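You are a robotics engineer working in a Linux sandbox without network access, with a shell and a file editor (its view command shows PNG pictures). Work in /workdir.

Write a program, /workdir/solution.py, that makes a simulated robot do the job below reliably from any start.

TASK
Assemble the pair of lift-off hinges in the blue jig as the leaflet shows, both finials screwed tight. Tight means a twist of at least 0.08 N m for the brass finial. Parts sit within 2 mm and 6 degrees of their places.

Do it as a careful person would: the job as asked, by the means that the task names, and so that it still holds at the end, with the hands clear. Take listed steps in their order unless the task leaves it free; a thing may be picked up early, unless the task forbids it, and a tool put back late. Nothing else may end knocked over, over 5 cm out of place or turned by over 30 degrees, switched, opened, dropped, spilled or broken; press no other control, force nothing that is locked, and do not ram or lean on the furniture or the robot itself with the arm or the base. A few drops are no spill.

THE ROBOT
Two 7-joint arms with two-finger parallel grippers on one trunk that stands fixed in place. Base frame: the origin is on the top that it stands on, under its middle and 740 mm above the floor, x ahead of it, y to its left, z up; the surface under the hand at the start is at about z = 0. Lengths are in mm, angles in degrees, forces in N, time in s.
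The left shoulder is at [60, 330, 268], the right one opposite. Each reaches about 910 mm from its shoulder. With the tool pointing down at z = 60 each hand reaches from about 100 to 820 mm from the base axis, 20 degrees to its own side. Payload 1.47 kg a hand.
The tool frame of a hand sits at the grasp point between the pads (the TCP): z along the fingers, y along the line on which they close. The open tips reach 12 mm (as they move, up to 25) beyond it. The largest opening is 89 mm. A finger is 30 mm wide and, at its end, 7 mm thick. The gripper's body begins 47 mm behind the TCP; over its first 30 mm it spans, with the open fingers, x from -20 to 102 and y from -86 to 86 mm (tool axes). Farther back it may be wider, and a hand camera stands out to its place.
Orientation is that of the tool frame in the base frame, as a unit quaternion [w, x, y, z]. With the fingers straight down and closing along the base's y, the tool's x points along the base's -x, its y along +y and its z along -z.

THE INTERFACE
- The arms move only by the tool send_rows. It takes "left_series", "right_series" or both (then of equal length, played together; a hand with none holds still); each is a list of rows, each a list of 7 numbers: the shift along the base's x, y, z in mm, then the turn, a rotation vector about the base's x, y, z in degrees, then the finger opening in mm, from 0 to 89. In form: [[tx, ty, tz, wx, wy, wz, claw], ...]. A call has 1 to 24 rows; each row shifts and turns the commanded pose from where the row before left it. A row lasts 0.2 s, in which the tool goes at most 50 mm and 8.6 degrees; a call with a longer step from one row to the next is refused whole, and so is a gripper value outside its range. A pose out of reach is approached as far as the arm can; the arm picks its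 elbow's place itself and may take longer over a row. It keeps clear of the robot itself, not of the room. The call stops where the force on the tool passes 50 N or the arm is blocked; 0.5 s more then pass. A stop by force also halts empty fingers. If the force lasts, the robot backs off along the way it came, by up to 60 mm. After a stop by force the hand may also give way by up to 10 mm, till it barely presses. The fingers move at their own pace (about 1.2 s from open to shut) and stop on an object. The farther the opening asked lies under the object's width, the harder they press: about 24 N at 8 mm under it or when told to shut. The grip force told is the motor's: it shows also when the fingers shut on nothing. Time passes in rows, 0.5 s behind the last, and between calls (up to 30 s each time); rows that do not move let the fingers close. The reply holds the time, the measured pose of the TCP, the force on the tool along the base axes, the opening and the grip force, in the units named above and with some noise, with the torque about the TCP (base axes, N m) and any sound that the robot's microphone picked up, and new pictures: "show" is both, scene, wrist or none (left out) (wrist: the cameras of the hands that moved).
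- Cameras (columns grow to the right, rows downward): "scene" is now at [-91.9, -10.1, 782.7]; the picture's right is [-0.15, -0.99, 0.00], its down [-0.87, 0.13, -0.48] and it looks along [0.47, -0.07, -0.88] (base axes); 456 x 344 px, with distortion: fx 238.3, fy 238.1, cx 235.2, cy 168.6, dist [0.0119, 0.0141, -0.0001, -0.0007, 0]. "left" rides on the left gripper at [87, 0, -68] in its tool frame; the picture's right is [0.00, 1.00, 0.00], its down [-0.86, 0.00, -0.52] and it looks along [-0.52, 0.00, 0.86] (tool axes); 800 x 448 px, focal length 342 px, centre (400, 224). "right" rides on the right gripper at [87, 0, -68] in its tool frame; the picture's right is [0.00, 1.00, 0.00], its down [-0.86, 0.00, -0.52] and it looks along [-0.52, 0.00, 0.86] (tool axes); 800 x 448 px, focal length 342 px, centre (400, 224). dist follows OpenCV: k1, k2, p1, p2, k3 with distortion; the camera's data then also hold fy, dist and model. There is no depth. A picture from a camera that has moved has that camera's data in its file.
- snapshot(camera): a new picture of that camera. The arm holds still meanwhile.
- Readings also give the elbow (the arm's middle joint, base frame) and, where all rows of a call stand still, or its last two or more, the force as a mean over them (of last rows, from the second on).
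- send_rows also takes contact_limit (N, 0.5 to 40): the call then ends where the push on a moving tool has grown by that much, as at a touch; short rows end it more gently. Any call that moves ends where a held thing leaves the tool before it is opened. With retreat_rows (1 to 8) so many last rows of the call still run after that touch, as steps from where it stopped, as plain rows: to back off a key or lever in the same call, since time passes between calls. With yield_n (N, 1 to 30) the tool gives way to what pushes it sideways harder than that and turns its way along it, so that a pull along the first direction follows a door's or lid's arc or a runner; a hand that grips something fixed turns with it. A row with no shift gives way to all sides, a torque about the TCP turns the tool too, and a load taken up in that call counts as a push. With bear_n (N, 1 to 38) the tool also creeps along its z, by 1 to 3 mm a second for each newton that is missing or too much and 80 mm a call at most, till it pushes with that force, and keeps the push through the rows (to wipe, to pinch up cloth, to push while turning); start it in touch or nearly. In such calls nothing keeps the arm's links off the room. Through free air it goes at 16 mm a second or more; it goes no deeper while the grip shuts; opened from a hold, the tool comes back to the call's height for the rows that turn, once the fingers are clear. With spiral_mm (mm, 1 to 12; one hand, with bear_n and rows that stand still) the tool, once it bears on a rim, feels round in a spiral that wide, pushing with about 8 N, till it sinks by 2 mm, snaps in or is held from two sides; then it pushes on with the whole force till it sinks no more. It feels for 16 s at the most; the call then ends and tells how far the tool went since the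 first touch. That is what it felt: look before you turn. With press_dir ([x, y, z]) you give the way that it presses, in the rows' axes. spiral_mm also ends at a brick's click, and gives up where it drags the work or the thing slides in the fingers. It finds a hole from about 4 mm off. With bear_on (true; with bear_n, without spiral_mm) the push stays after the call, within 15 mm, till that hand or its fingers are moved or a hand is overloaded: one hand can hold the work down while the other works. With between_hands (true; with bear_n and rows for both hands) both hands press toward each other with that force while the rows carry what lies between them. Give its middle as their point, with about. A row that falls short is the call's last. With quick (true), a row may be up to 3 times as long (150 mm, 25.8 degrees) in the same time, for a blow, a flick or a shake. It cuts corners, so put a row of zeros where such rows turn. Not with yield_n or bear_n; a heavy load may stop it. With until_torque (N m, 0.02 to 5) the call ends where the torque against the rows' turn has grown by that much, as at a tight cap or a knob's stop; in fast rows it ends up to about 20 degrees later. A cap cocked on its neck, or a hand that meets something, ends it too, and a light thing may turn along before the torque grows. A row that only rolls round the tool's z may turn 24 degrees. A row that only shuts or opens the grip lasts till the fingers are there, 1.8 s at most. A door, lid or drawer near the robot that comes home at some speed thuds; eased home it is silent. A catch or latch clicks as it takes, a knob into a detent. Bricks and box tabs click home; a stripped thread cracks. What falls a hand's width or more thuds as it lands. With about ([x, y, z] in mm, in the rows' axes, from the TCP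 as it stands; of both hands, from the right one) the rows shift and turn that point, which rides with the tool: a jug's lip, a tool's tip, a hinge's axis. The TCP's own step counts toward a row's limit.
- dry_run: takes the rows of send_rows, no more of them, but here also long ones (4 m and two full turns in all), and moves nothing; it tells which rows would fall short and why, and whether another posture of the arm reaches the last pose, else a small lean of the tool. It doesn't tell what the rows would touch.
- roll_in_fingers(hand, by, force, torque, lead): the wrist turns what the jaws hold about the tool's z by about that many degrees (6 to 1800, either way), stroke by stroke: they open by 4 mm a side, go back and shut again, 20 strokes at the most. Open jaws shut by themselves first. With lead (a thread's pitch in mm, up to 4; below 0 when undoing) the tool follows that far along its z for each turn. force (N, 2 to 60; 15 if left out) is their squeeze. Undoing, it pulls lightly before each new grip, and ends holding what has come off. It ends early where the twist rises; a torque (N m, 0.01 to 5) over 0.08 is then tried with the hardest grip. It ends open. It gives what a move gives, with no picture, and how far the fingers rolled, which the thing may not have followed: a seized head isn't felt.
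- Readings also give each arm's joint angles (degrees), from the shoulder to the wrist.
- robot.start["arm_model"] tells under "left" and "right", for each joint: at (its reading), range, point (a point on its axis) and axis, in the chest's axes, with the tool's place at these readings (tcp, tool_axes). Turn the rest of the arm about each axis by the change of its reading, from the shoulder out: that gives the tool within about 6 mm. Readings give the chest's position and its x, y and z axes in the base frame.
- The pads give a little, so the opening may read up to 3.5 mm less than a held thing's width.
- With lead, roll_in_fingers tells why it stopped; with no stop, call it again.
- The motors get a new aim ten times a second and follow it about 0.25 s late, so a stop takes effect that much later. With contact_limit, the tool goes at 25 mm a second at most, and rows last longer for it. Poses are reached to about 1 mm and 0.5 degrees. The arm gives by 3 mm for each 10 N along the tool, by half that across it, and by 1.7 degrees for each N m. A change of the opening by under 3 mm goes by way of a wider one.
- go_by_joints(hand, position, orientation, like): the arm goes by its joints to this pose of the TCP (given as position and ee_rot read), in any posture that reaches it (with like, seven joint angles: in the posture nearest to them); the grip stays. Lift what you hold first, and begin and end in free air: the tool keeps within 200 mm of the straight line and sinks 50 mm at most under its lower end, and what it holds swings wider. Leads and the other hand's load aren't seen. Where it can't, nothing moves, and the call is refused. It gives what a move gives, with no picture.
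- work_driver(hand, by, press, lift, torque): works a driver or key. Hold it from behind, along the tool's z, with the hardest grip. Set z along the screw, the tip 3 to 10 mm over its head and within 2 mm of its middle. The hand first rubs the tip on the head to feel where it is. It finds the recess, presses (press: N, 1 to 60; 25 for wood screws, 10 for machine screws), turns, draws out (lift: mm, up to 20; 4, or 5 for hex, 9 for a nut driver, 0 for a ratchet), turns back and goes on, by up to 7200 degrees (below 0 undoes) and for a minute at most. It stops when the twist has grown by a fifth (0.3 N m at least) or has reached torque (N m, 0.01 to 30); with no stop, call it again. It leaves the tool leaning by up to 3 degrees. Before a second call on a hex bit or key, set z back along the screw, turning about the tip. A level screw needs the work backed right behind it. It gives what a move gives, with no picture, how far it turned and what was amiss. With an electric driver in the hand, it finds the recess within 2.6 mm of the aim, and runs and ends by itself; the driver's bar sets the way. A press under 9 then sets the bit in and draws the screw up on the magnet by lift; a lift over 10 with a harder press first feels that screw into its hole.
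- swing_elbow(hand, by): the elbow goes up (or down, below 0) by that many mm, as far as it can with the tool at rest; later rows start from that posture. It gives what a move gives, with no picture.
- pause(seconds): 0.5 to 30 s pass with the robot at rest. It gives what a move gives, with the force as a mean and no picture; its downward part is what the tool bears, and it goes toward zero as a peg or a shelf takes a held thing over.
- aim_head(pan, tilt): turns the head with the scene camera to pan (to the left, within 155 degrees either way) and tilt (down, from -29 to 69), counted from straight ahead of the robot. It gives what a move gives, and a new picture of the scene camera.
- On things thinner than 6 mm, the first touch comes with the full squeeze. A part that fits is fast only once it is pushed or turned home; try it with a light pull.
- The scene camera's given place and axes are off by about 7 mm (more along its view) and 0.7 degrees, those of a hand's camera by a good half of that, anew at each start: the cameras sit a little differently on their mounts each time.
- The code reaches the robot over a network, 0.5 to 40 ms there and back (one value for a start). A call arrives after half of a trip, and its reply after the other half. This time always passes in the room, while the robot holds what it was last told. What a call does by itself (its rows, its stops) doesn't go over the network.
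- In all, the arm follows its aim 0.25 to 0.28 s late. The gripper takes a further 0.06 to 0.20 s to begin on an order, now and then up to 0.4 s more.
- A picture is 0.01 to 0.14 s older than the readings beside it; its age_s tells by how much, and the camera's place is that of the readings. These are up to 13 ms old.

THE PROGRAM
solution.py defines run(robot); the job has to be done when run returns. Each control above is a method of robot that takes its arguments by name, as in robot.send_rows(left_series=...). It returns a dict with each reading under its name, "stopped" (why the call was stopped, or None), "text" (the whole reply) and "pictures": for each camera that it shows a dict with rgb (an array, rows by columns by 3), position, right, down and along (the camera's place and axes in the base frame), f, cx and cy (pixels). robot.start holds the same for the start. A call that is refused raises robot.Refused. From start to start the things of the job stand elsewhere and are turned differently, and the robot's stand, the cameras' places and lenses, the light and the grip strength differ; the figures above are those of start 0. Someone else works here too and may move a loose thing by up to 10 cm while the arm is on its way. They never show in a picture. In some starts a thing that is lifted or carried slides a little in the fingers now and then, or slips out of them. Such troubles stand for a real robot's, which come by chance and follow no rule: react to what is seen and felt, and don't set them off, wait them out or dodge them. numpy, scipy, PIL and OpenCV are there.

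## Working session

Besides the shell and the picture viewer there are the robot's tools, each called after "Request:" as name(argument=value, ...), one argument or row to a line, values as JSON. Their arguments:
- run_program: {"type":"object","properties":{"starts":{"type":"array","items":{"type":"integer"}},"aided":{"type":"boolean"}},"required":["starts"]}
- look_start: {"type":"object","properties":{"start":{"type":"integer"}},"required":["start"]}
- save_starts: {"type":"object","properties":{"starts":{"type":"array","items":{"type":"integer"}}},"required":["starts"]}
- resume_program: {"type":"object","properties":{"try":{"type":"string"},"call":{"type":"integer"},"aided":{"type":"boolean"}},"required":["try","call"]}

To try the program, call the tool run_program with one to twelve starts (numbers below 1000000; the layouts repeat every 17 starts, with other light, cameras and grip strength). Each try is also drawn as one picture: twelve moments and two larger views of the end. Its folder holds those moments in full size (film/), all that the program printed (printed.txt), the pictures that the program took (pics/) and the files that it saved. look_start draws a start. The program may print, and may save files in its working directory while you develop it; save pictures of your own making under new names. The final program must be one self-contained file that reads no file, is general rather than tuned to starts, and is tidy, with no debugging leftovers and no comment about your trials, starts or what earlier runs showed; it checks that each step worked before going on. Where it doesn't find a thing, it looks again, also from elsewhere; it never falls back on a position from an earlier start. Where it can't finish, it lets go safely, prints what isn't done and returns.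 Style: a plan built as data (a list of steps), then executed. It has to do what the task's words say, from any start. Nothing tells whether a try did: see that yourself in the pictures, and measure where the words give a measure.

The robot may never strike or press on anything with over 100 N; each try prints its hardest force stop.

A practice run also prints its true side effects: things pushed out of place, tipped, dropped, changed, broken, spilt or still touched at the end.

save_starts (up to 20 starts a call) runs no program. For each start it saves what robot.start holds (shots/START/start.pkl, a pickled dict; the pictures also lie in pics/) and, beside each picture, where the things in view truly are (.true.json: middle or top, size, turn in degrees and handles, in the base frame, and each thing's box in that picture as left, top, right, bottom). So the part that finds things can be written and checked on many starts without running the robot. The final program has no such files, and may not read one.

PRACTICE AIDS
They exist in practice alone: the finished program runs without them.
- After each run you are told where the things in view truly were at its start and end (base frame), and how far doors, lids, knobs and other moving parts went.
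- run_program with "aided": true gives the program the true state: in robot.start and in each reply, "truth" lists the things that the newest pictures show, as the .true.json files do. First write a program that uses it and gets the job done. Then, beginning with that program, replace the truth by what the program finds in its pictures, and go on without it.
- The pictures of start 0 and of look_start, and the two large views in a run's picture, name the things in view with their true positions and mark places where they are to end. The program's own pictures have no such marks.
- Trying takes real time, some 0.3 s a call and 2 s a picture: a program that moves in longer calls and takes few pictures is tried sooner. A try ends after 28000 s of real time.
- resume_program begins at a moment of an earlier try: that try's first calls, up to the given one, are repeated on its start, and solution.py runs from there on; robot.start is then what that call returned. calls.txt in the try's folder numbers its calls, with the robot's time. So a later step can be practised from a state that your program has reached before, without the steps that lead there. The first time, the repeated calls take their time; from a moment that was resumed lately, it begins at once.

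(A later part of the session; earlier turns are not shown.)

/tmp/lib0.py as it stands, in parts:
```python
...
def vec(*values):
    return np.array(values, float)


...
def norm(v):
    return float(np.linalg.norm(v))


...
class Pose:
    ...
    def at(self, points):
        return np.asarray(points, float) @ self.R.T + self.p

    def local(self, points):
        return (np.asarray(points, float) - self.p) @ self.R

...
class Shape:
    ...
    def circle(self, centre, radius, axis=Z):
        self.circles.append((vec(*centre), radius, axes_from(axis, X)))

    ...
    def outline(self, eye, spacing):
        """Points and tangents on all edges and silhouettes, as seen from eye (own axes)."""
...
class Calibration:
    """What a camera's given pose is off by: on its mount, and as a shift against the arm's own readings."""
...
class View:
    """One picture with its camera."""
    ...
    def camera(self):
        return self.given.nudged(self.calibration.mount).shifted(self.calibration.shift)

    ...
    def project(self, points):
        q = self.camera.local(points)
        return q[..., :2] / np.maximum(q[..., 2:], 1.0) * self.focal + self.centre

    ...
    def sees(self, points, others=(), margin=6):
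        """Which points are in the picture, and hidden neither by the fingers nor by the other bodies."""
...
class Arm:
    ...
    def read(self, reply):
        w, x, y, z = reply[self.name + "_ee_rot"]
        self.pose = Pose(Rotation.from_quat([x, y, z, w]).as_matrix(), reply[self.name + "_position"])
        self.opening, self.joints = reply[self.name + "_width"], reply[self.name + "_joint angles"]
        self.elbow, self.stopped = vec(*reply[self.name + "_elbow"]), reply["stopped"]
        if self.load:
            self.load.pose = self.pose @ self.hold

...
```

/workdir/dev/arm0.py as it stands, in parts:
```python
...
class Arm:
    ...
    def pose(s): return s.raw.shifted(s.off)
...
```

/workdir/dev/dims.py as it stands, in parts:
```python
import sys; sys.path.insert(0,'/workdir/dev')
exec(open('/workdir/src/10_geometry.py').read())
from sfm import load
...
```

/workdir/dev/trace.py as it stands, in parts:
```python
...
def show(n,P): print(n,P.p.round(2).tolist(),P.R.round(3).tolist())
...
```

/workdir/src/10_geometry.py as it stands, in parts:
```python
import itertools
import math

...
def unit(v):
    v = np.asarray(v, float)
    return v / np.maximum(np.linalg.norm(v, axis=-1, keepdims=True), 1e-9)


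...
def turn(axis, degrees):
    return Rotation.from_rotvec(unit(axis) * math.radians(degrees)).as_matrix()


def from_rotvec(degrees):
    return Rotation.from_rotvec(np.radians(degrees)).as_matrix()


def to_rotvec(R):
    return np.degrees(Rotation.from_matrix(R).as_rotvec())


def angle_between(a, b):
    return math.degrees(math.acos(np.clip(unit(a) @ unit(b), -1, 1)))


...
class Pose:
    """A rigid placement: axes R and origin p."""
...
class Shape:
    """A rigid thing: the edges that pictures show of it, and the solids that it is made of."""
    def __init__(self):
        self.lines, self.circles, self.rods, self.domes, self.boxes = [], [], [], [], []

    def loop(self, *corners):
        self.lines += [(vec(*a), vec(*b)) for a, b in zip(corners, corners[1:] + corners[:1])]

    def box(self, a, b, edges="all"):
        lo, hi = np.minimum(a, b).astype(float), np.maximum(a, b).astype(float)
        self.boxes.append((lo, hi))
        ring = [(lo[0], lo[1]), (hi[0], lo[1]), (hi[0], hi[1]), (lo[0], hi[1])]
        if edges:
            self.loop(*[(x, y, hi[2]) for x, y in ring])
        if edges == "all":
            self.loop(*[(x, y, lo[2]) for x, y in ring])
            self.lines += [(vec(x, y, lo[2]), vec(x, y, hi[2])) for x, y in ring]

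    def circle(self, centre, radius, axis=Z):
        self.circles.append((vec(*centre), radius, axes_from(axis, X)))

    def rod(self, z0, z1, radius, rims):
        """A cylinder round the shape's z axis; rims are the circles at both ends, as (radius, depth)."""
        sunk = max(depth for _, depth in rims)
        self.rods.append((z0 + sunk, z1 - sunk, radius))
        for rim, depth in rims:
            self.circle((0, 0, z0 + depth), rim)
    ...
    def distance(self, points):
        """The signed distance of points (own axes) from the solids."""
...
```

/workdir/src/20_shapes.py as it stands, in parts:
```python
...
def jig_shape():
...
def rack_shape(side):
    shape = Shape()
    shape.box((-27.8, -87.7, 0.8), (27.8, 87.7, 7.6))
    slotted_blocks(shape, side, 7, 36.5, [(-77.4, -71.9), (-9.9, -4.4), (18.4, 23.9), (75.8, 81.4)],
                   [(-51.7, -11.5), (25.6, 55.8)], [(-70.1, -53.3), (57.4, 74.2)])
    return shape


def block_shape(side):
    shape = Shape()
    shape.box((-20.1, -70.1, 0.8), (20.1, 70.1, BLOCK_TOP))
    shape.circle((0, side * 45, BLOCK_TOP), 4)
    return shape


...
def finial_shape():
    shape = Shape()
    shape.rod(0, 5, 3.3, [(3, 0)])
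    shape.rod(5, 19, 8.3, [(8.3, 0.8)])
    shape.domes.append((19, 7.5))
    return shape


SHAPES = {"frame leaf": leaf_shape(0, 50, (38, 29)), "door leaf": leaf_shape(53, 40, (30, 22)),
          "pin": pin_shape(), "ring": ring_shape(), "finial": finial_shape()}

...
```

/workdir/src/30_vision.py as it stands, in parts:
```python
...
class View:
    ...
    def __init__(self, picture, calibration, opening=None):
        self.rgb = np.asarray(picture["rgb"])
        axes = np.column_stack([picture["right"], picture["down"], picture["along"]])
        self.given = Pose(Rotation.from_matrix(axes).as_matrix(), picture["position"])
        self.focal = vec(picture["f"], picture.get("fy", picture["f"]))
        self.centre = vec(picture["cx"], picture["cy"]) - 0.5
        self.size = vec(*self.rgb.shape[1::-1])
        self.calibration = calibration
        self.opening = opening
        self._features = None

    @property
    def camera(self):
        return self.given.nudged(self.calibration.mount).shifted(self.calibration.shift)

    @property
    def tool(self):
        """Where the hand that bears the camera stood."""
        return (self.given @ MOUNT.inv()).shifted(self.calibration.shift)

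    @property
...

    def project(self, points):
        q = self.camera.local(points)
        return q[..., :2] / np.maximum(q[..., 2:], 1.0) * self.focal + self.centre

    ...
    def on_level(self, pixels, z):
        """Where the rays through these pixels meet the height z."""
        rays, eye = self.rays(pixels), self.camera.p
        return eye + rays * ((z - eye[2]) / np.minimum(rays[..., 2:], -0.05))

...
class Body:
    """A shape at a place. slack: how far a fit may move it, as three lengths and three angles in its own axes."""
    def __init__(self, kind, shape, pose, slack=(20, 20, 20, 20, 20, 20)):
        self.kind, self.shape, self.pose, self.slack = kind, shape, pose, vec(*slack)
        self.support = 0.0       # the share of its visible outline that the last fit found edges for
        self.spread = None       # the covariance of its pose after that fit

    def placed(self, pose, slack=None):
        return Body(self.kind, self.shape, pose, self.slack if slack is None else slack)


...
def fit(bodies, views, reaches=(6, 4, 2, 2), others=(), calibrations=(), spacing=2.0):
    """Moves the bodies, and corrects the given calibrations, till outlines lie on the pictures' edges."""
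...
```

View /tmp/m.png

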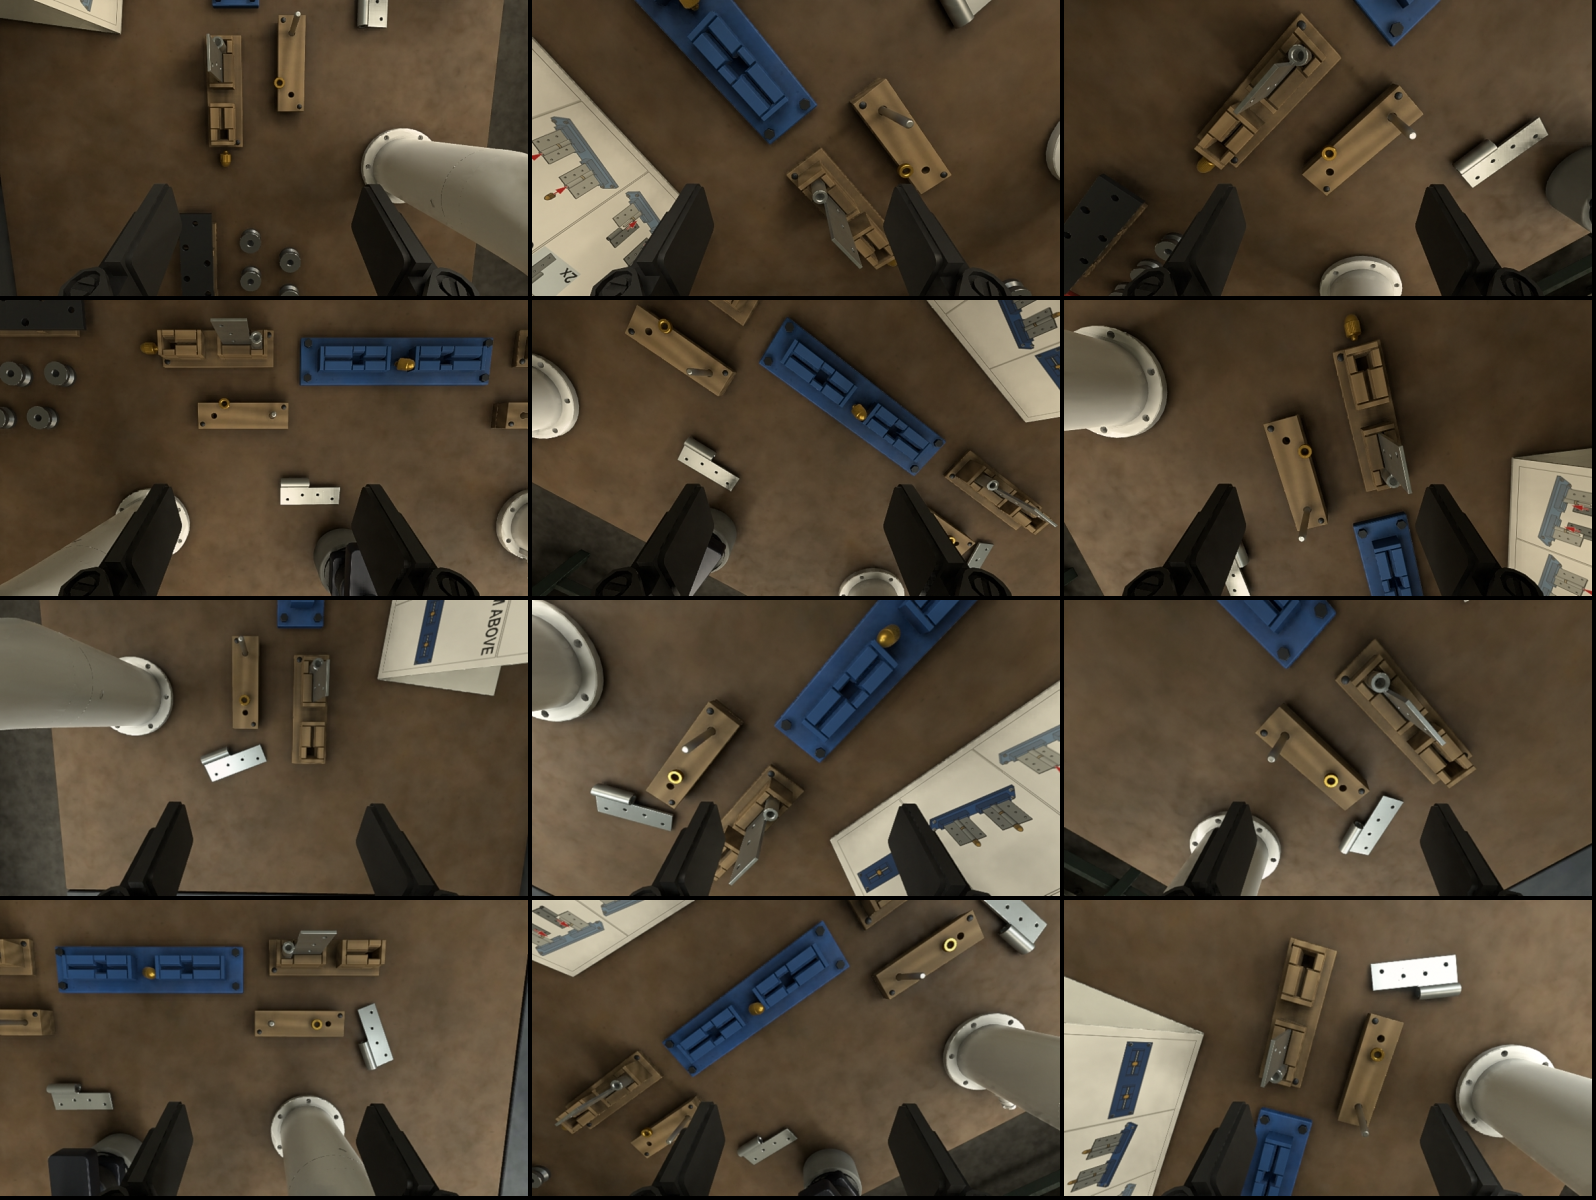

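```bash
cd /workdir; cat > dev/off.py <<'E'
import os,sys,pickle,time,glob
os.system('cd /workdir; cat src/[1-5]*.py > /tmp/lib0.py'); sys.path.insert(0,'/tmp')
from lib0 import *
np.set_printoptions(suppress=True, precision=2, linewidth=200)
def load(run,fresh=True):
    d=pickle.load(open(f'/workdir/runs/{run}/log.pkl','rb')); cals={}; V=[]
    for e in d['views']:
        c=cals.setdefault(e['cam'],Calibration()); c.shift=e['shift']
        if not fresh: c.mount=e['mount']
        V.append(View(e['pic'],c,e['opening']))
    return d,V
def truths(d,name):
    out=[]
    for t in d['truth']:
        if name in t['name'] and not any(norm(vec(*t['centre'])-o['centre'])<5 for o in out): out.append(t)
    return out
def draw(v,bodies,scale=1,im=None,col=(0,255,0)):
    if im is None: im=cv2.resize(np.ascontiguousarray((255*(v.rgb[...,::-1]/255.)**0.7).astype(np.uint8)),None,fx=scale,fy=scale,interpolation=cv2.INTER_CUBIC)
    for b in bodies:
        p,_=b.shape.outline(b.pose.local(v.camera.p),1.5); p=b.pose.at(p); p=p[v.sees(p,bodies)]
        for q in (v.project(p)+.5)*scale: im[int(q[1]),int(q[0])]=col
    return im
def mosaic(ims,out,cols):
    h=max(i.shape[0] for i in ims); w=max(i.shape[1] for i in ims); rows=-(-len(ims)//cols)
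    o=np.zeros((rows*(h+2),cols*(w+2),3),np.uint8)
    for k,i in enumerate(ims): o[k//cols*(h+2):k//cols*(h+2)+i.shape[0],k%cols*(w+2):k%cols*(w+2)+i.shape[1]]=i
    cv2.imwrite(out,o)
E
cat > /tmp/a.py <<'E'
import sys; sys.path.insert(0,'/workdir/dev')
from off import *
for s in range(12):
    d,V=load(f'017_start{s}')
    for hand in (V[1:7],V[7:]):
        med=[np.median(v.rgb.reshape(-1,3)[::7],axis=0) for v in hand]
        L=[np.log(v.rgb[::3,::3].astype(float)+5) for v in hand]
        u=[np.median(l[...,2]-l[...,0]) for l in L]; w=[np.median(l[...,1]-(l[...,2]+l[...,0])/2) for l in L]
        out=f'{s} {np.mean(med,0).round()} u {np.round(u,2)} w {np.round(w,2).mean():.2f}'
        for name in('door leaf','finial','ring','frame leaf'):
            vals=[]
            for t in truths(d,name):
                for v,uu,ww,m in zip(hand,u,w,med):
                    c=vec(*t['centre'])[None]+(30*Z if name=='frame leaf' else 0)
                    if v.sees(c)[0]:
                        x,y=v.project(c)[0].round().astype(int); r=6 if name!='finial' else 4
                        p=np.log(v.rgb[y-r:y+r+1,x-r:x+r+1].reshape(-1,3).astype(float)+5)
                        f=np.median if name!='ring' else (lambda a: np.percentile(a,20))
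                        vals.append((f(p[:,2]-p[:,0])-uu,np.median(p[:,1]-(p[:,2]+p[:,0])/2)-ww,np.median(p[:,1])-np.log(m[1]+5)))
            if vals and name in('door leaf','finial'): out+=f' | {name[:4]} {np.min(vals,0)} {np.max(vals,0)}'
        print(out)
E
python3 /tmp/a.py
```

```text
0 [77. 65. 50.] u [-0.42 -0.43 -0.41 -0.39 -0.37 -0.41] w 0.04 | door [ 0.34 -0.01 -0.38] [0.39 0.02 0.8 ] | fini [-0.98  0.3  -0.18] [-0.77  0.33  0.48]
0 [67. 60. 50.] u [-0.28 -0.22 -0.31 -0.3  -0.3  -0.29] w 0.04 | door [0.26 0.   0.25] [0.4  0.02 0.74] | fini [-1.09  0.3  -0.23] [-0.77  0.36  0.29]
1 [79. 67. 60.] u [-0.26 -0.28 -0.27 -0.25 -0.23 -0.25] w -0.03 | door [0.34 0.01 0.28] [0.37 0.01 0.66] | fini [-0.71  0.26  0.51] [-0.6   0.29  0.86]
1 [78. 67. 56.] u [-0.31 -0.28 -0.33 -0.33 -0.32 -0.32] w 0.03 | door [0.32 0.01 0.23] [0.37 0.02 0.58] | fini [-0.96  0.3  -0.19] [-0.76  0.33  0.25]
2 [70. 56. 38.] u [-0.59 -0.6  -0.58 -0.56 -0.54 -0.57] w 0.07 | door [ 0.37 -0.02  0.97] [ 0.41 -0.02  1.27] | fini [-0.86  0.05 -0.05] [-0.11  0.35  0.27]
2 [84. 69. 52.] u [-0.45 -0.42 -0.46 -0.47 -0.45 -0.44] w 0.05 | door [ 0.26 -0.05 -0.63] [0.48 0.   1.18] | fini [-0.34 -0.03 -0.51] [1.19 0.12 0.17]
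3 [64. 56. 45.] u [-0.34 -0.34 -0.34 -0.29 -0.27 -0.33] w 0.05 | door [0.28 0.01 0.13] [0.37 0.02 0.75] | fini [-1.    0.29 -0.38] [-0.77  0.33  0.11]
3 [72. 66. 57.] u [-0.25 -0.18 -0.29 -0.28 -0.25 -0.28] w 0.03 | door [ 0.25 -0.01 -0.08] [0.38 0.02 0.81] | fini [-1.16  0.23 -0.77] [-0.71  0.32  0.  ]
4 [54. 46. 36.] u [-0.4  -0.39 -0.39 -0.36 -0.32 -0.39] w 0.05 | door [ 0.35 -0.02  0.27] [0.51 0.   0.89] | fini [-0.99  0.25 -0.2 ] [-0.57  0.38  0.44]
4 [56. 48. 42.] u [-0.28 -0.28 -0.37 -0.33 -0.32 -0.26] w 0.02 | door [0.27 0.01 0.13] [0.32 0.02 0.32] | fini [-1.01  0.23 -0.34] [-0.63  0.37  0.32]
5 [86. 76. 63.] u [-0.31 -0.3  -0.32 -0.29 -0.22 -0.29] w 0.03 | door [ 0.28 -0.    0.22] [0.42 0.01 0.71] | fini [-0.91  0.27 -0.08] [-0.69  0.31  0.  ]
5 [78. 71. 63.] u [-0.28 -0.15 -0.3  -0.28 -0.21 -0.27] w 0.04 | door [ 0.15 -0.03  0.68] [ 0.38 -0.    1.37] | fini [-1.2   0.2  -0.63] [-0.57  0.35  0.19]
6 [74. 62. 50.] u [-0.37 -0.34 -0.39 -0.36 -0.33 -0.35] w 0.03 | door [ 0.31 -0.    0.25] [0.38 0.02 0.77] | fini [-1.24  0.31 -0.14] [-0.84  0.37 -0.06]
6 [102.  94.  83.] u [-0.27 -0.22 -0.3  -0.28 -0.23 -0.27] w 0.03 | door [0.18 0.   0.27] [0.36 0.03 0.84] | fini [-1.05  0.24 -0.31] [-0.68  0.33  0.25]
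7 [64. 52. 38.] u [-0.46 -0.45 -0.46 -0.49 -0.44 -0.42] w 0.05 | door [ 0.31 -0.03  0.53] [0.39 0.01 0.96] | fini [-1.27  0.15 -0.66] [-0.52  0.43 -0.03]
7 [77. 63. 49.] u [-0.47 -0.43 -0.45 -0.45 -0.41 -0.46] w 0.04 | door [ 0.25 -0.04  0.14] [0.45 0.02 1.36] | fini [-1.11  0.14 -0.68] [-0.56  0.32  0.36]
8 [80. 69. 53.] u [-0.41 -0.39 -0.42 -0.38 -0.32 -0.39] w 0.05 | door [ 0.29 -0.02  0.39] [0.4  0.01 0.87] | fini [-0.81 -0.    0.  ] [0.12 0.33 0.78]
8 [74. 70. 62.] u [-0.24 -0.14 -0.27 -0.25 -0.2  -0.23] w 0.05 | door [0.27 0.   0.2 ] [0.39 0.01 0.46] | fini [-0.88  0.3   0.01] [-0.79  0.32  0.19]
9 [74. 62. 50.] u [-0.37 -0.36 -0.37 -0.39 -0.35 -0.35] w 0.02 | door [ 0.27 -0.02  0.53] [0.4  0.02 1.53] | fini [-1.07  0.07 -0.28] [-0.22  0.35  0.63]
9 [84. 75. 65.] u [-0.25 -0.24 -0.31 -0.3  -0.25 -0.24] w 0.02 | door [0.23 0.   0.09] [0.31 0.02 0.7 ] | fini [-1.08  0.21 -0.36] [-0.64  0.33  0.08]
10 [68. 58. 42.] u [-0.43 -0.44 -0.43 -0.41 -0.38 -0.43] w 0.07 | door [ 0.38 -0.07  0.99] [ 0.44 -0.    1.4 ] | fini [-0.85  0.24 -0.23] [-0.72  0.31 -0.03]
10 [76. 66. 50.] u [-0.44 -0.37 -0.42 -0.43 -0.4  -0.43] w 0.06 | door [ 0.35 -0.01  0.23] [0.38 0.   0.79] | fini [-0.86  0.07 -0.43] [-0.28  0.33  0.88]
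11 [57. 54. 46.] u [-0.25 -0.26 -0.25 -0.19 -0.17 -0.24] w 0.05 | door [0.34 0.01 0.42] [0.42 0.02 0.79] | fini [-1.03  0.26 -0.46] [-0.76  0.33  0.17]
11 [78. 74. 68.] u [-0.16 -0.09 -0.19 -0.18 -0.19 -0.17] w 0.03 | door [ 0.23 -0.    0.18] [0.36 0.01 1.22] | fini [-0.75 -0.   -0.76] [ 0.03  0.17 -0.06]
```

```bash
cd /workdir; cat > /tmp/a.py <<'E'
import sys; sys.path.insert(0,'/workdir/dev')
from off import *
ims=[]
for s,ks in ((2,(3,4)),(3,(2,4)),(11,(7,10)),(8,(9,12)),(5,(7,8)),(7,(3,12))):
    d,V=load(f'017_start{s}')
    for k in ks:
        v=V[k]
        L=np.log(cv2.GaussianBlur(v.rgb.astype(np.float32),(0,0),0.8)+4)
        f=np.dstack([L[...,2]-L[...,0],L[...,1]-(L[...,0]+L[...,2])/2,L[...,1]])
        g=np.stack(np.meshgrid(np.arange(130,420,10.),np.arange(-400,400,10.)+d['J'][1],[0.]),-1).reshape(-1,3)
        p=v.project(g[v.sees(g)]).round().astype(int)
        u,w,l=np.moveaxis(f-np.median(f[p[:,1],p[:,0]],axis=0),-1,0)
        steel=np.clip(np.minimum.reduce([(u-.17)/.07,(.7-u)/.1,(l+.5)/.2]),-1,1)
        brass=np.clip(np.minimum((w-.15)/.06,(-u-.15)/.15),-1,1)
        blue=np.clip((u-.8)/.15,-1,1)
        im=v.rgb[...,::-1]*0.5
        im[...,1]+=np.clip(steel,0,1)*130; im[...,2]+=np.clip(brass,0,1)*200; im[...,0]+=np.clip(blue,0,1)*130
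        ims.append(cv2.resize(np.clip(im,0,255).astype(np.uint8),None,fx=.66,fy=.66,interpolation=cv2.INTER_AREA))
mosaic(ims,'/tmp/m.png',3)
E
python3 /tmp/a.py
```

```text
(no output)
```

View /tmp/m.png

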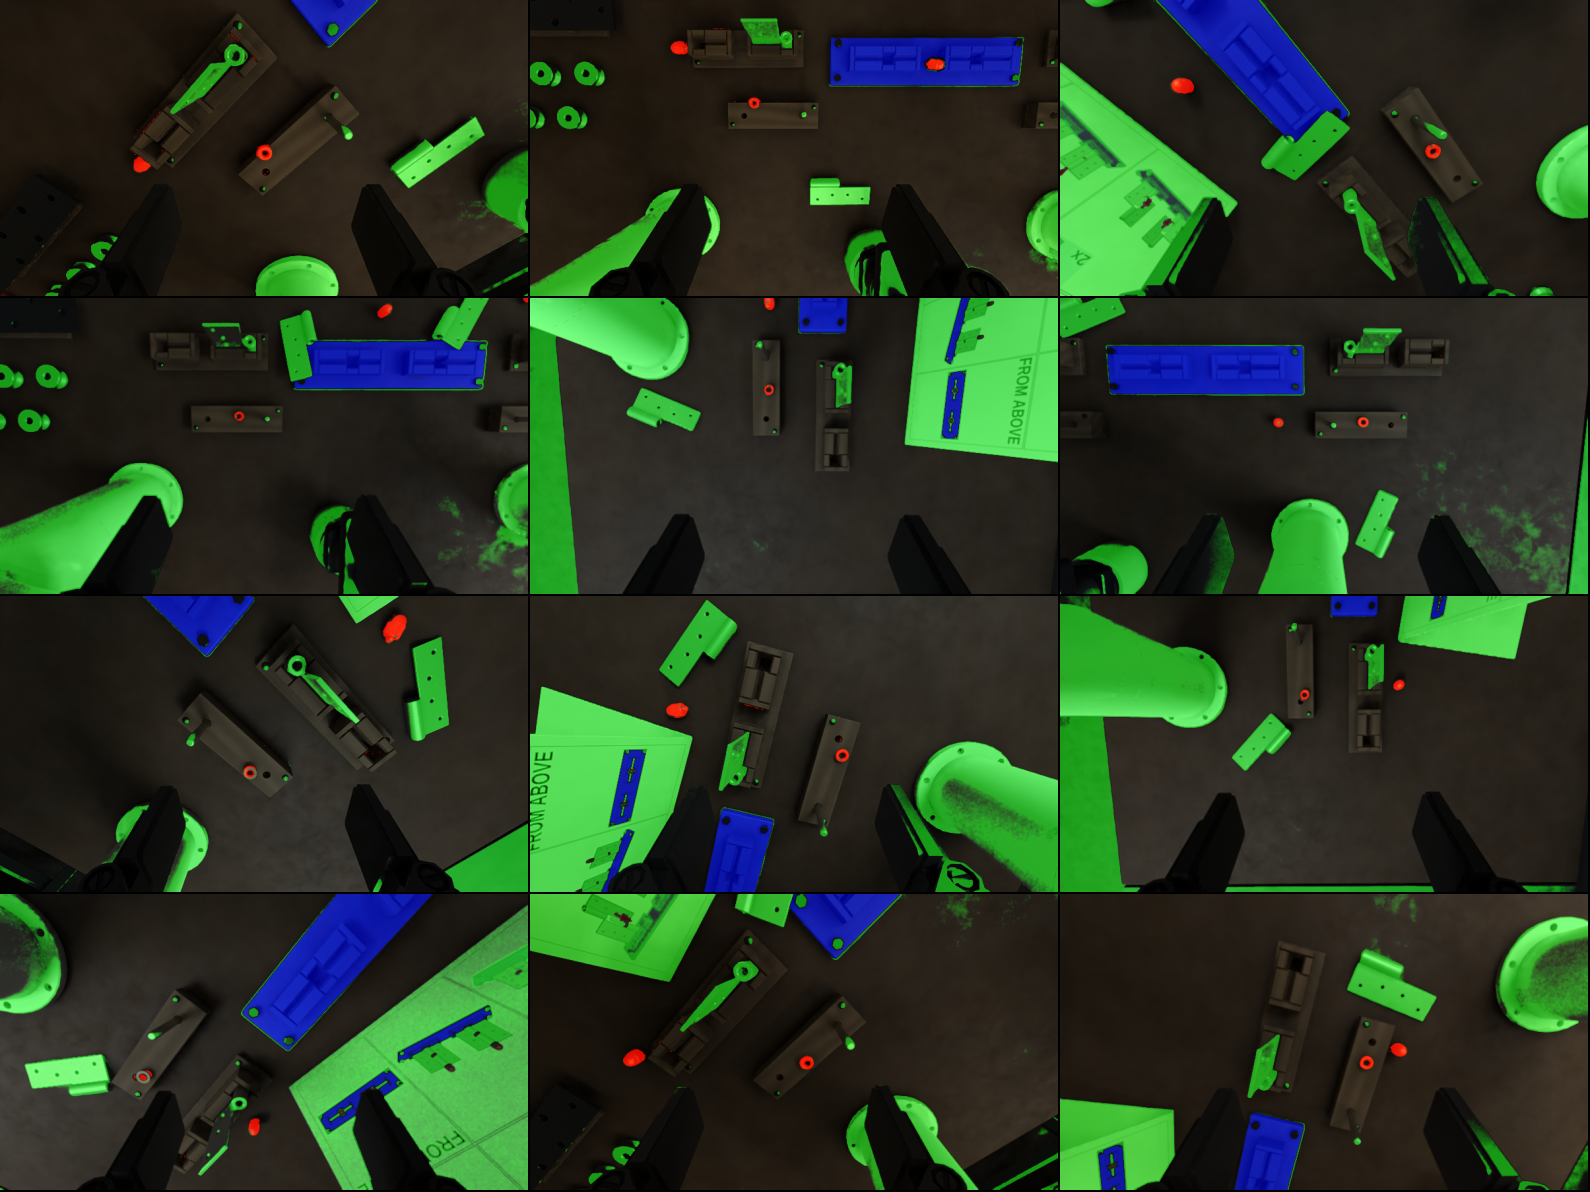

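```bash
cd /workdir; python3 - <<'E'
import re
s=open('src/10_geometry.py').read()
s=s.replace("import itertools\n","import functools\nimport itertools\n")
s=s.replace('''        self.lines, self.circles, self.rods, self.domes, self.boxes = [], [], [], [], []
''','''        self.lines, self.circles, self.rods, self.domes, self.boxes = [], [], [], [], []

    @functools.cached_property
    def bounds(self):
        spans = [*self.boxes, *(((-r, -r, z0), (r, r, z1)) for z0, z1, r in self.rods),
                 *(((-r, -r, z - r), (r, r, z + r)) for z, r in self.domes)]
        return np.min([lo for lo, _ in spans], axis=0), np.max([hi for _, hi in spans], axis=0)

    @property
    def middle(self):
        return np.mean(self.bounds, axis=0)

    @functools.cached_property
    def skin(self):
        """Points strewn evenly over the surface, and the normals there."""
        lo, hi = self.bounds
        depth = norm(hi - lo) / 100
        points = np.random.default_rng(0).uniform(lo - depth, hi + depth, (40000, 3))
        gap = self.distance(points)
        points, gap = (values[(gap > 0) & (gap < depth)][:600] for values in (points, gap))
        normals = unit(np.stack([self.distance(points + 0.01 * axis) - gap for axis in (X, Y, Z)], -1))
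        return points - normals * gap[:, None], normals
''')
open('src/10_geometry.py','w').write(s)
s=open('src/20_shapes.py').read()
s=s.replace('''SHAPES = {''','''def leaflet_shape():
    """The printed face of the leaflet, from the middle of its foot up, with the stand behind it."""
    shape = Shape()
    shape.box((0, -210, 0), (1.5, 210, 297))
    return shape


def post_shape(*sections):
    shape = Shape()
    shape.rods = list(sections)
    return shape


SHAPES = {''')
s=s.replace('''"finial": finial_shape()}''','''"finial": finial_shape(),
          "jig": jig_shape(), "leaflet": leaflet_shape()}
COLOURS = {"frame leaf": "steel", "door leaf": "steel", "pin": "steel", "ring": "brass", "finial": "brass",
           "jig": "blue", "leaflet": "paper"}''')
open('src/20_shapes.py','w').write(s)
s=open('src/30_vision.py').read()
s=s.replace("        self._features = None\n","")
a=s.index("    @property\n    def features"); b=s.index("    def project")
s=s[:a]+'''    @functools.cached_property
    def features(self):
        """Brightness and two colour differences, in which edges are sought."""
        tone = (self.rgb.astype(np.float32) / 255 + 0.01) ** 0.6
        red, green, blue = tone[..., 0], tone[..., 1], tone[..., 2]
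        return np.dstack([cv2.GaussianBlur(tone.mean(axis=2), (0, 0), 0.6),
                          cv2.GaussianBlur(red - blue, (0, 0), 1.0) * 0.6,
                          cv2.GaussianBlur(green - (red + blue) / 2, (0, 0), 1.0) * 0.6])

    @functools.cached_property
    def floor(self):
        """For each patch of 4 x 4 pixels, the point of the table top behind it."""
        return self.on_level(np.stack(np.meshgrid(*(np.arange(1.5, size, 4) for size in self.size)), -1), 0)

    @functools.cached_property
    def colours(self):
        """For each colour, how well each pixel fits it, from -1 to 1. The table top serves as white balance."""
        red, green, blue = np.moveaxis(np.log(cv2.GaussianBlur(self.rgb.astype(np.float32), (0, 0), 0.8) + 4), -1, 0)
        tones = np.dstack([blue - red, green - (red + blue) / 2, green])
        table = (np.abs(self.floor[..., 0] - 275) < 145) & (np.abs(self.floor[..., 1]) < 600)
        table &= self.uncovered([])
        cool, yellow, light = np.moveaxis(tones - np.median(tones[2::4, 2::4][table | ~table.any()], axis=0), -1, 0)
        grey = np.minimum((cool - 0.17) / 0.07, (0.7 - cool) / 0.1)
        fits = {"steel": np.minimum(grey, (light + 0.5) / 0.2), "paper": np.minimum(grey + 0.5, (light - 0.3) / 0.1),
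                "brass": np.minimum((yellow - 0.15) / 0.06, (-cool - 0.15) / 0.15), "blue": (cool - 0.8) / 0.15}
        return {name: np.clip(values, -1, 1).astype(np.float16) for name, values in fits.items()}

    def uncovered(self, bodies):
        return self.sees(self.floor.reshape(-1, 3), bodies, 0).reshape(self.floor.shape[:2])

    def evidence(self, colour, bodies):
        """The fit to a colour, but 0 at the border and where the fingers or these bodies show."""
        free = cv2.erode(self.uncovered(bodies).astype(np.uint8), np.ones((3, 3), np.uint8), borderValue=0)
        return self.colours[colour] * cv2.resize(free, self.rgb.shape[1::-1], interpolation=cv2.INTER_NEAREST)

    def pick(self, image, points):
        column, row = np.moveaxis(np.clip(self.project(points) + 0.5, 0, self.size - 1).astype(int), -1, 0)
        return image[row, column].astype(np.float32)

'''+s[b:]
open('src/30_vision.py','w').write(s)
E
cat > src/40_search.py <<'E'


# ---------------------------------------------------------------- finding things by colour and outline

class Search:
    """Looks for a kind of thing in some views, past the bodies that are already known."""

    def __init__(self, kind, views, known):
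        self.kind, self.shape, self.views = kind, SHAPES[kind], views
        self.known = list(known)
        screens = [body for body in known if body.kind not in ("jig", "rack", "block")]
        self.maps = [view.evidence(COLOURS[kind], screens) for view in views]
        self.random = np.random.default_rng(1)

    def spots(self, lo, hi, cell=3.0):
        """The middles of the patches between two corners on whose colour the views agree, largest first."""
        grid = np.stack(np.meshgrid(*(np.arange(a, b + 1, step) for a, b, step in zip(lo, hi, (cell, cell, 2 * cell))),
                                    indexing="ij"), -1)
        votes = [view.pick(image, grid) for view, image in zip(self.views, self.maps)]
        agreed = np.sum(votes, axis=0) / (np.count_nonzero(votes, axis=0) + 0.7 * (len(votes) > 1) + 1e-3)
        plan = cv2.morphologyEx((agreed.max(axis=2) > 0.45).astype(np.uint8), cv2.MORPH_CLOSE, np.ones((3, 3), np.uint8))
        count, labels, stats, _ = cv2.connectedComponentsWithStats(plan)
        least = 0.2 * np.prod(np.sort(np.diff(self.shape.bounds, axis=0)[0])[1:]) / cell ** 2
        weight = np.maximum(agreed - 0.3, 0) ** 2
        return [np.average(grid[labels == i].reshape(-1, 3), axis=0, weights=weight[labels == i].ravel())
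                for i in 1 + np.argsort(-stats[1:, cv2.CC_STAT_AREA]) if stats[i, cv2.CC_STAT_AREA] >= least]

    def cover(self, turns, middles, count):
        """For many poses at once: the colour evidence inside the silhouettes, and their size."""
        points, normals = (values[:count] for values in self.shape.skin)
        points = (points - self.shape.middle) @ turns.transpose(0, 2, 1) + middles[:, None]
        normals = normals @ turns.transpose(0, 2, 1)
        total, size = np.zeros((2, len(turns)))
        for view, image in zip(self.views, self.maps):
            values = view.pick(image, points)
            if values.any():
                area = np.maximum(normals @ unit(view.camera.p - middles)[:, :, None], 0)[..., 0]
                total, size = total + (values * area).sum(axis=1), size + (np.abs(values) * area).sum(axis=1)
        return total, size

    def climb(self, turns, middles, spread, keep=16, count=200):
        """Improves the best of these poses by random steps; spread is their first size along and about the base's axes."""
        best = np.argsort(-self.cover(turns, middles, count // 2)[0])[:keep]
        turns, middles = turns[best], middles[best]
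        for scale in np.geomspace(1, 0.12, 9):
            steps = self.random.normal(size=(len(turns), 24, 6)) * spread * scale
            steps[:, 0] = 0
            turns = from_rotvec(steps[..., 3:].reshape(-1, 3)) @ np.repeat(turns, 24, axis=0)
            middles = (middles[:, None] + steps[..., :3]).reshape(-1, 3)
            scores = self.cover(turns, middles, count)[0].reshape(-1, 24)
            best = (scores.argmax(axis=1) + 24 * np.arange(len(scores)))[np.argsort(-scores.max(axis=1))]
            turns, middles = turns[best], middles[best]
        return [Pose(R, middle - R @ self.shape.middle) for R, middle in zip(turns, middles)]

    def upright(self, middle, reach, yaws, lean=np.eye(3)):
        """The pose of a big thing that stands on the table, within reach of middle."""
        offsets = self.random.uniform(-1, 1, (1500, 3)) * (*reach, 0)
        turns = from_rotvec(np.outer(self.random.uniform(-yaws, yaws, 1500), Z)) @ lean
        return self.climb(turns, middle + offsets, vec(*np.multiply(reach, 0.15), 0, 0, 0, 0.2 * yaws), 6, 600)[0]

    def judge(self, pose):
        """The thing fitted to the edges from this pose on, with a merit that is near 1 where it really lies."""
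        body = Body(self.kind, self.shape, pose)
        near = [other for other in self.known if other.gap(body.middle) < 120]
        fit([body], self.views, (4, 2, 2), near, spacing=1.5)
        total, size = self.cover(body.pose.R[None], body.middle[None], 600)
        body.merit = (body.support + max(total[0], 0) / (size[0] + 10)) / 2
        return body

    def part_at(self, spot):
        """The likeliest way in which a part lies at this spot."""
        span = np.ptp(self.shape.bounds, axis=0).max()
        turns = Rotation.random(2500, self.random).as_matrix()
        poses = self.climb(turns, spot + self.random.normal(size=(2500, 3)) * (1 + span / 50), vec(*[1 + span / 30] * 3, 12, 12, 12))
        distinct = []
        for pose in poses:
            axes = [0, 2] if "leaf" in self.kind else [2]
            if all(max(angle_between(pose.R[:, i], other.R[:, i]) for i in axes) > 25 for other in distinct):
                distinct.append(pose)
        return max(map(self.judge, distinct[:4]), key=lambda body: body.merit)
E
python3 - <<'E'
s=open('/workdir/src/30_vision.py').read()
s=s.replace('''        self.spread = None       # the covariance of its pose after that fit

    def placed(self, pose, slack=None):
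        return Body(self.kind, self.shape, pose, self.slack if slack is None else slack)
''','''        self.merit = 0.0         # how well edges and colour together bear out its pose
        self.spread = None       # the covariance of its pose after that fit

    @property
    def middle(self):
        return self.pose.at(self.shape.middle)

    def gap(self, points):
        return self.shape.distance(self.pose.local(points))
''')
open('/workdir/src/30_vision.py','w').write(s)
E
cat > dev/p1.py <<'E'
import sys; sys.path.insert(0,'/workdir/dev')
from off import *
def posts():
    return [Body('robot',post_shape((0,14,68),(0,330,56)),Pose(None,(60,s*330,0))) for s in (1,-1)]+[Body('robot',post_shape((0,70,50),(0,800,30)),Pose())]
def survey(V,say=print):
    t=time.time(); R=posts()
    S=Search('jig',V[:1],R); spot=S.spots((100,-500,12),(600,500,12),5)[0]; P=S.upright(spot,(30,30),80)
    P=Search('jig',V[1:],R).upright(P.at(SHAPES['jig'].middle),(40,40),10,P.R)
    P=Pose(P.R,(*P.p[:2],0)); flat=(10,10,.01,.01,.01,3)
    F=[Body('jig',SHAPES['jig'],P,flat)]
    for s in(1,-1):
        F+=[Body('rack',rack_shape(s),P@Pose(None,(20,s*280,0)),flat),Body('block',block_shape(s),P@Pose(None,(-85,s*240,0)),flat)]
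    cals=[V[1].calibration,V[-1].calibration]
    fit(F,V[1:],(10,6,4,2,2),calibrations=cals,spacing=3)
    say('jig0',P.p,'jig',F[0].pose.p,to_rotvec(F[0].pose.R)[2].round(2),[round(float(b.support),2) for b in F],cals[0].mount,cals[1].mount,round(time.time()-t,1))
    lean=turn(Y,27); t=time.time()
    P=Search('leaflet',V,R).upright(F[0].pose.at((230,0,132)),(110,220),20,F[0].pose.R@lean)
    Lf=Body('leaflet',SHAPES['leaflet'],P,(10,10,10,3,3,3)); p0=Lf.pose; fit([Lf],V[1:],(10,6,3,2),spacing=5)
    say('leaflet',p0.p,Lf.pose.p,to_rotvec(Lf.pose.R),round(Lf.support,2),round(time.time()-t,1))
    return F,R,Lf
if __name__=='__main__':
  for s in map(int,sys.argv[1:]):
    d,V=load(f'017_start{s}'); print('---',s)
    F,R,Lf=survey(V); tl=truths(d,'leaflet')[0]; a=np.radians(tl['yaw']+90); print('   truth foot',vec(*tl['centre'])-96.5*vec(np.cos(a),np.sin(a),0),tl['yaw']+90)
    pickle.dump((F,R,Lf,V[1].calibration.mount,V[-1].calibration.mount),open(f'/tmp/sv{s}.pkl','wb'))
E
python3 dev/p1.py 0 1 2 3 4 5 6 7 8 9 10 11
```

```text
--- 0
jig0 [332.43 -67.73   0.  ] jig [329.83 -70.6    0.  ] -0.01 [0.86, 0.73, 0.84, 0.72, 0.79] [-2.04 -0.92  2.64 -0.47  0.16  0.35] [ 1.67 -0.23  0.5  -0.17  0.06 -0.07] 5.2
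leaflet [ 497.81 -151.12    0.03] [ 494.5  -148.68    2.32] [ 1.05 30.12 -4.55] 0.65 1.7
   truth foot [ 493.87 -145.59  133.  ] -5.0
--- 1Traceback (most recent call last):
  File "/workdir/dev/p1.py", line 24, in <module>
    F,R,Lf=survey(V); tl=truths(d,'leaflet')[0]; a=np.radians(tl['yaw']+90); print('   truth foot',vec(*tl['centre'])-96.5*vec(np.cos(a),np.sin(a),0),tl['yaw']+90)
           ~~~~~~^^^
  File "/workdir/dev/p1.py", line 7, in survey
    S=Search('jig',V[:1],R); spot=S.spots((100,-500,12),(600,500,12),5)[0]; P=S.upright(spot,(30,30),80)
                                  ~~~~~~~~~~~~~~~~~~~~~~~~~~~~~~~~~~~~~^^^
IndexError: list index out of range
```

```bash
cd /workdir; cat > /tmp/a.py <<'E'
import sys; sys.path.insert(0,'/workdir/dev')
from p1 import *
d,V=load('017_start0'); F,R,Lf,V[1].calibration.mount,V[-1].calibration.mount=pickle.load(open('/tmp/sv0.pkl','rb'))
for b in R:
    for z0,z1,r in b.shape.rods: b.shape.circle((0,0,z0),r); b.shape.circle((0,0,z1),r)
ims=[draw(V[k],F+R+[Lf]) for k in (0,1,3,4,5,12)]
mosaic(ims,'/tmp/m.png',2)
for s in range(12):
    d,V=load(f'017_start{s}'); v=V[0]; J=d['J']
    red, green, blue = np.moveaxis(np.log(cv2.GaussianBlur(v.rgb.astype(np.float32), (0, 0), 0.8) + 4), -1, 0)
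    g=J+np.array([(0,y,15) for y in range(-130,130,10)]); print(s,np.percentile(v.pick(blue-red,g),[10,50,90]),np.percentile(v.pick(v.colours['blue'],g),[10,50,90]))
E
python3 /tmp/a.py
```

```text
0 [0.91 0.99 1.03] [1. 1. 1.]
1 [0.95 0.99 1.03] [1. 1. 1.]
2 [0.52 0.84 0.91] [0.55 1.   1.  ]
3 [0.91 0.95 1.03] [1. 1. 1.]
4 [0.91 0.97 1.04] [1. 1. 1.]
5 [0.84 0.9  0.96] [1. 1. 1.]
6 [0.63 0.71 0.77] [1. 1. 1.]
7 [0.84 0.9  0.97] [1. 1. 1.]
8 [0.96 0.98 1.04] [1. 1. 1.]
9 [0.68 0.74 0.81] [1. 1. 1.]
10 [0.75 0.8  0.84] [1. 1. 1.]
11 [1.   1.06 1.12] [1. 1. 1.]
```

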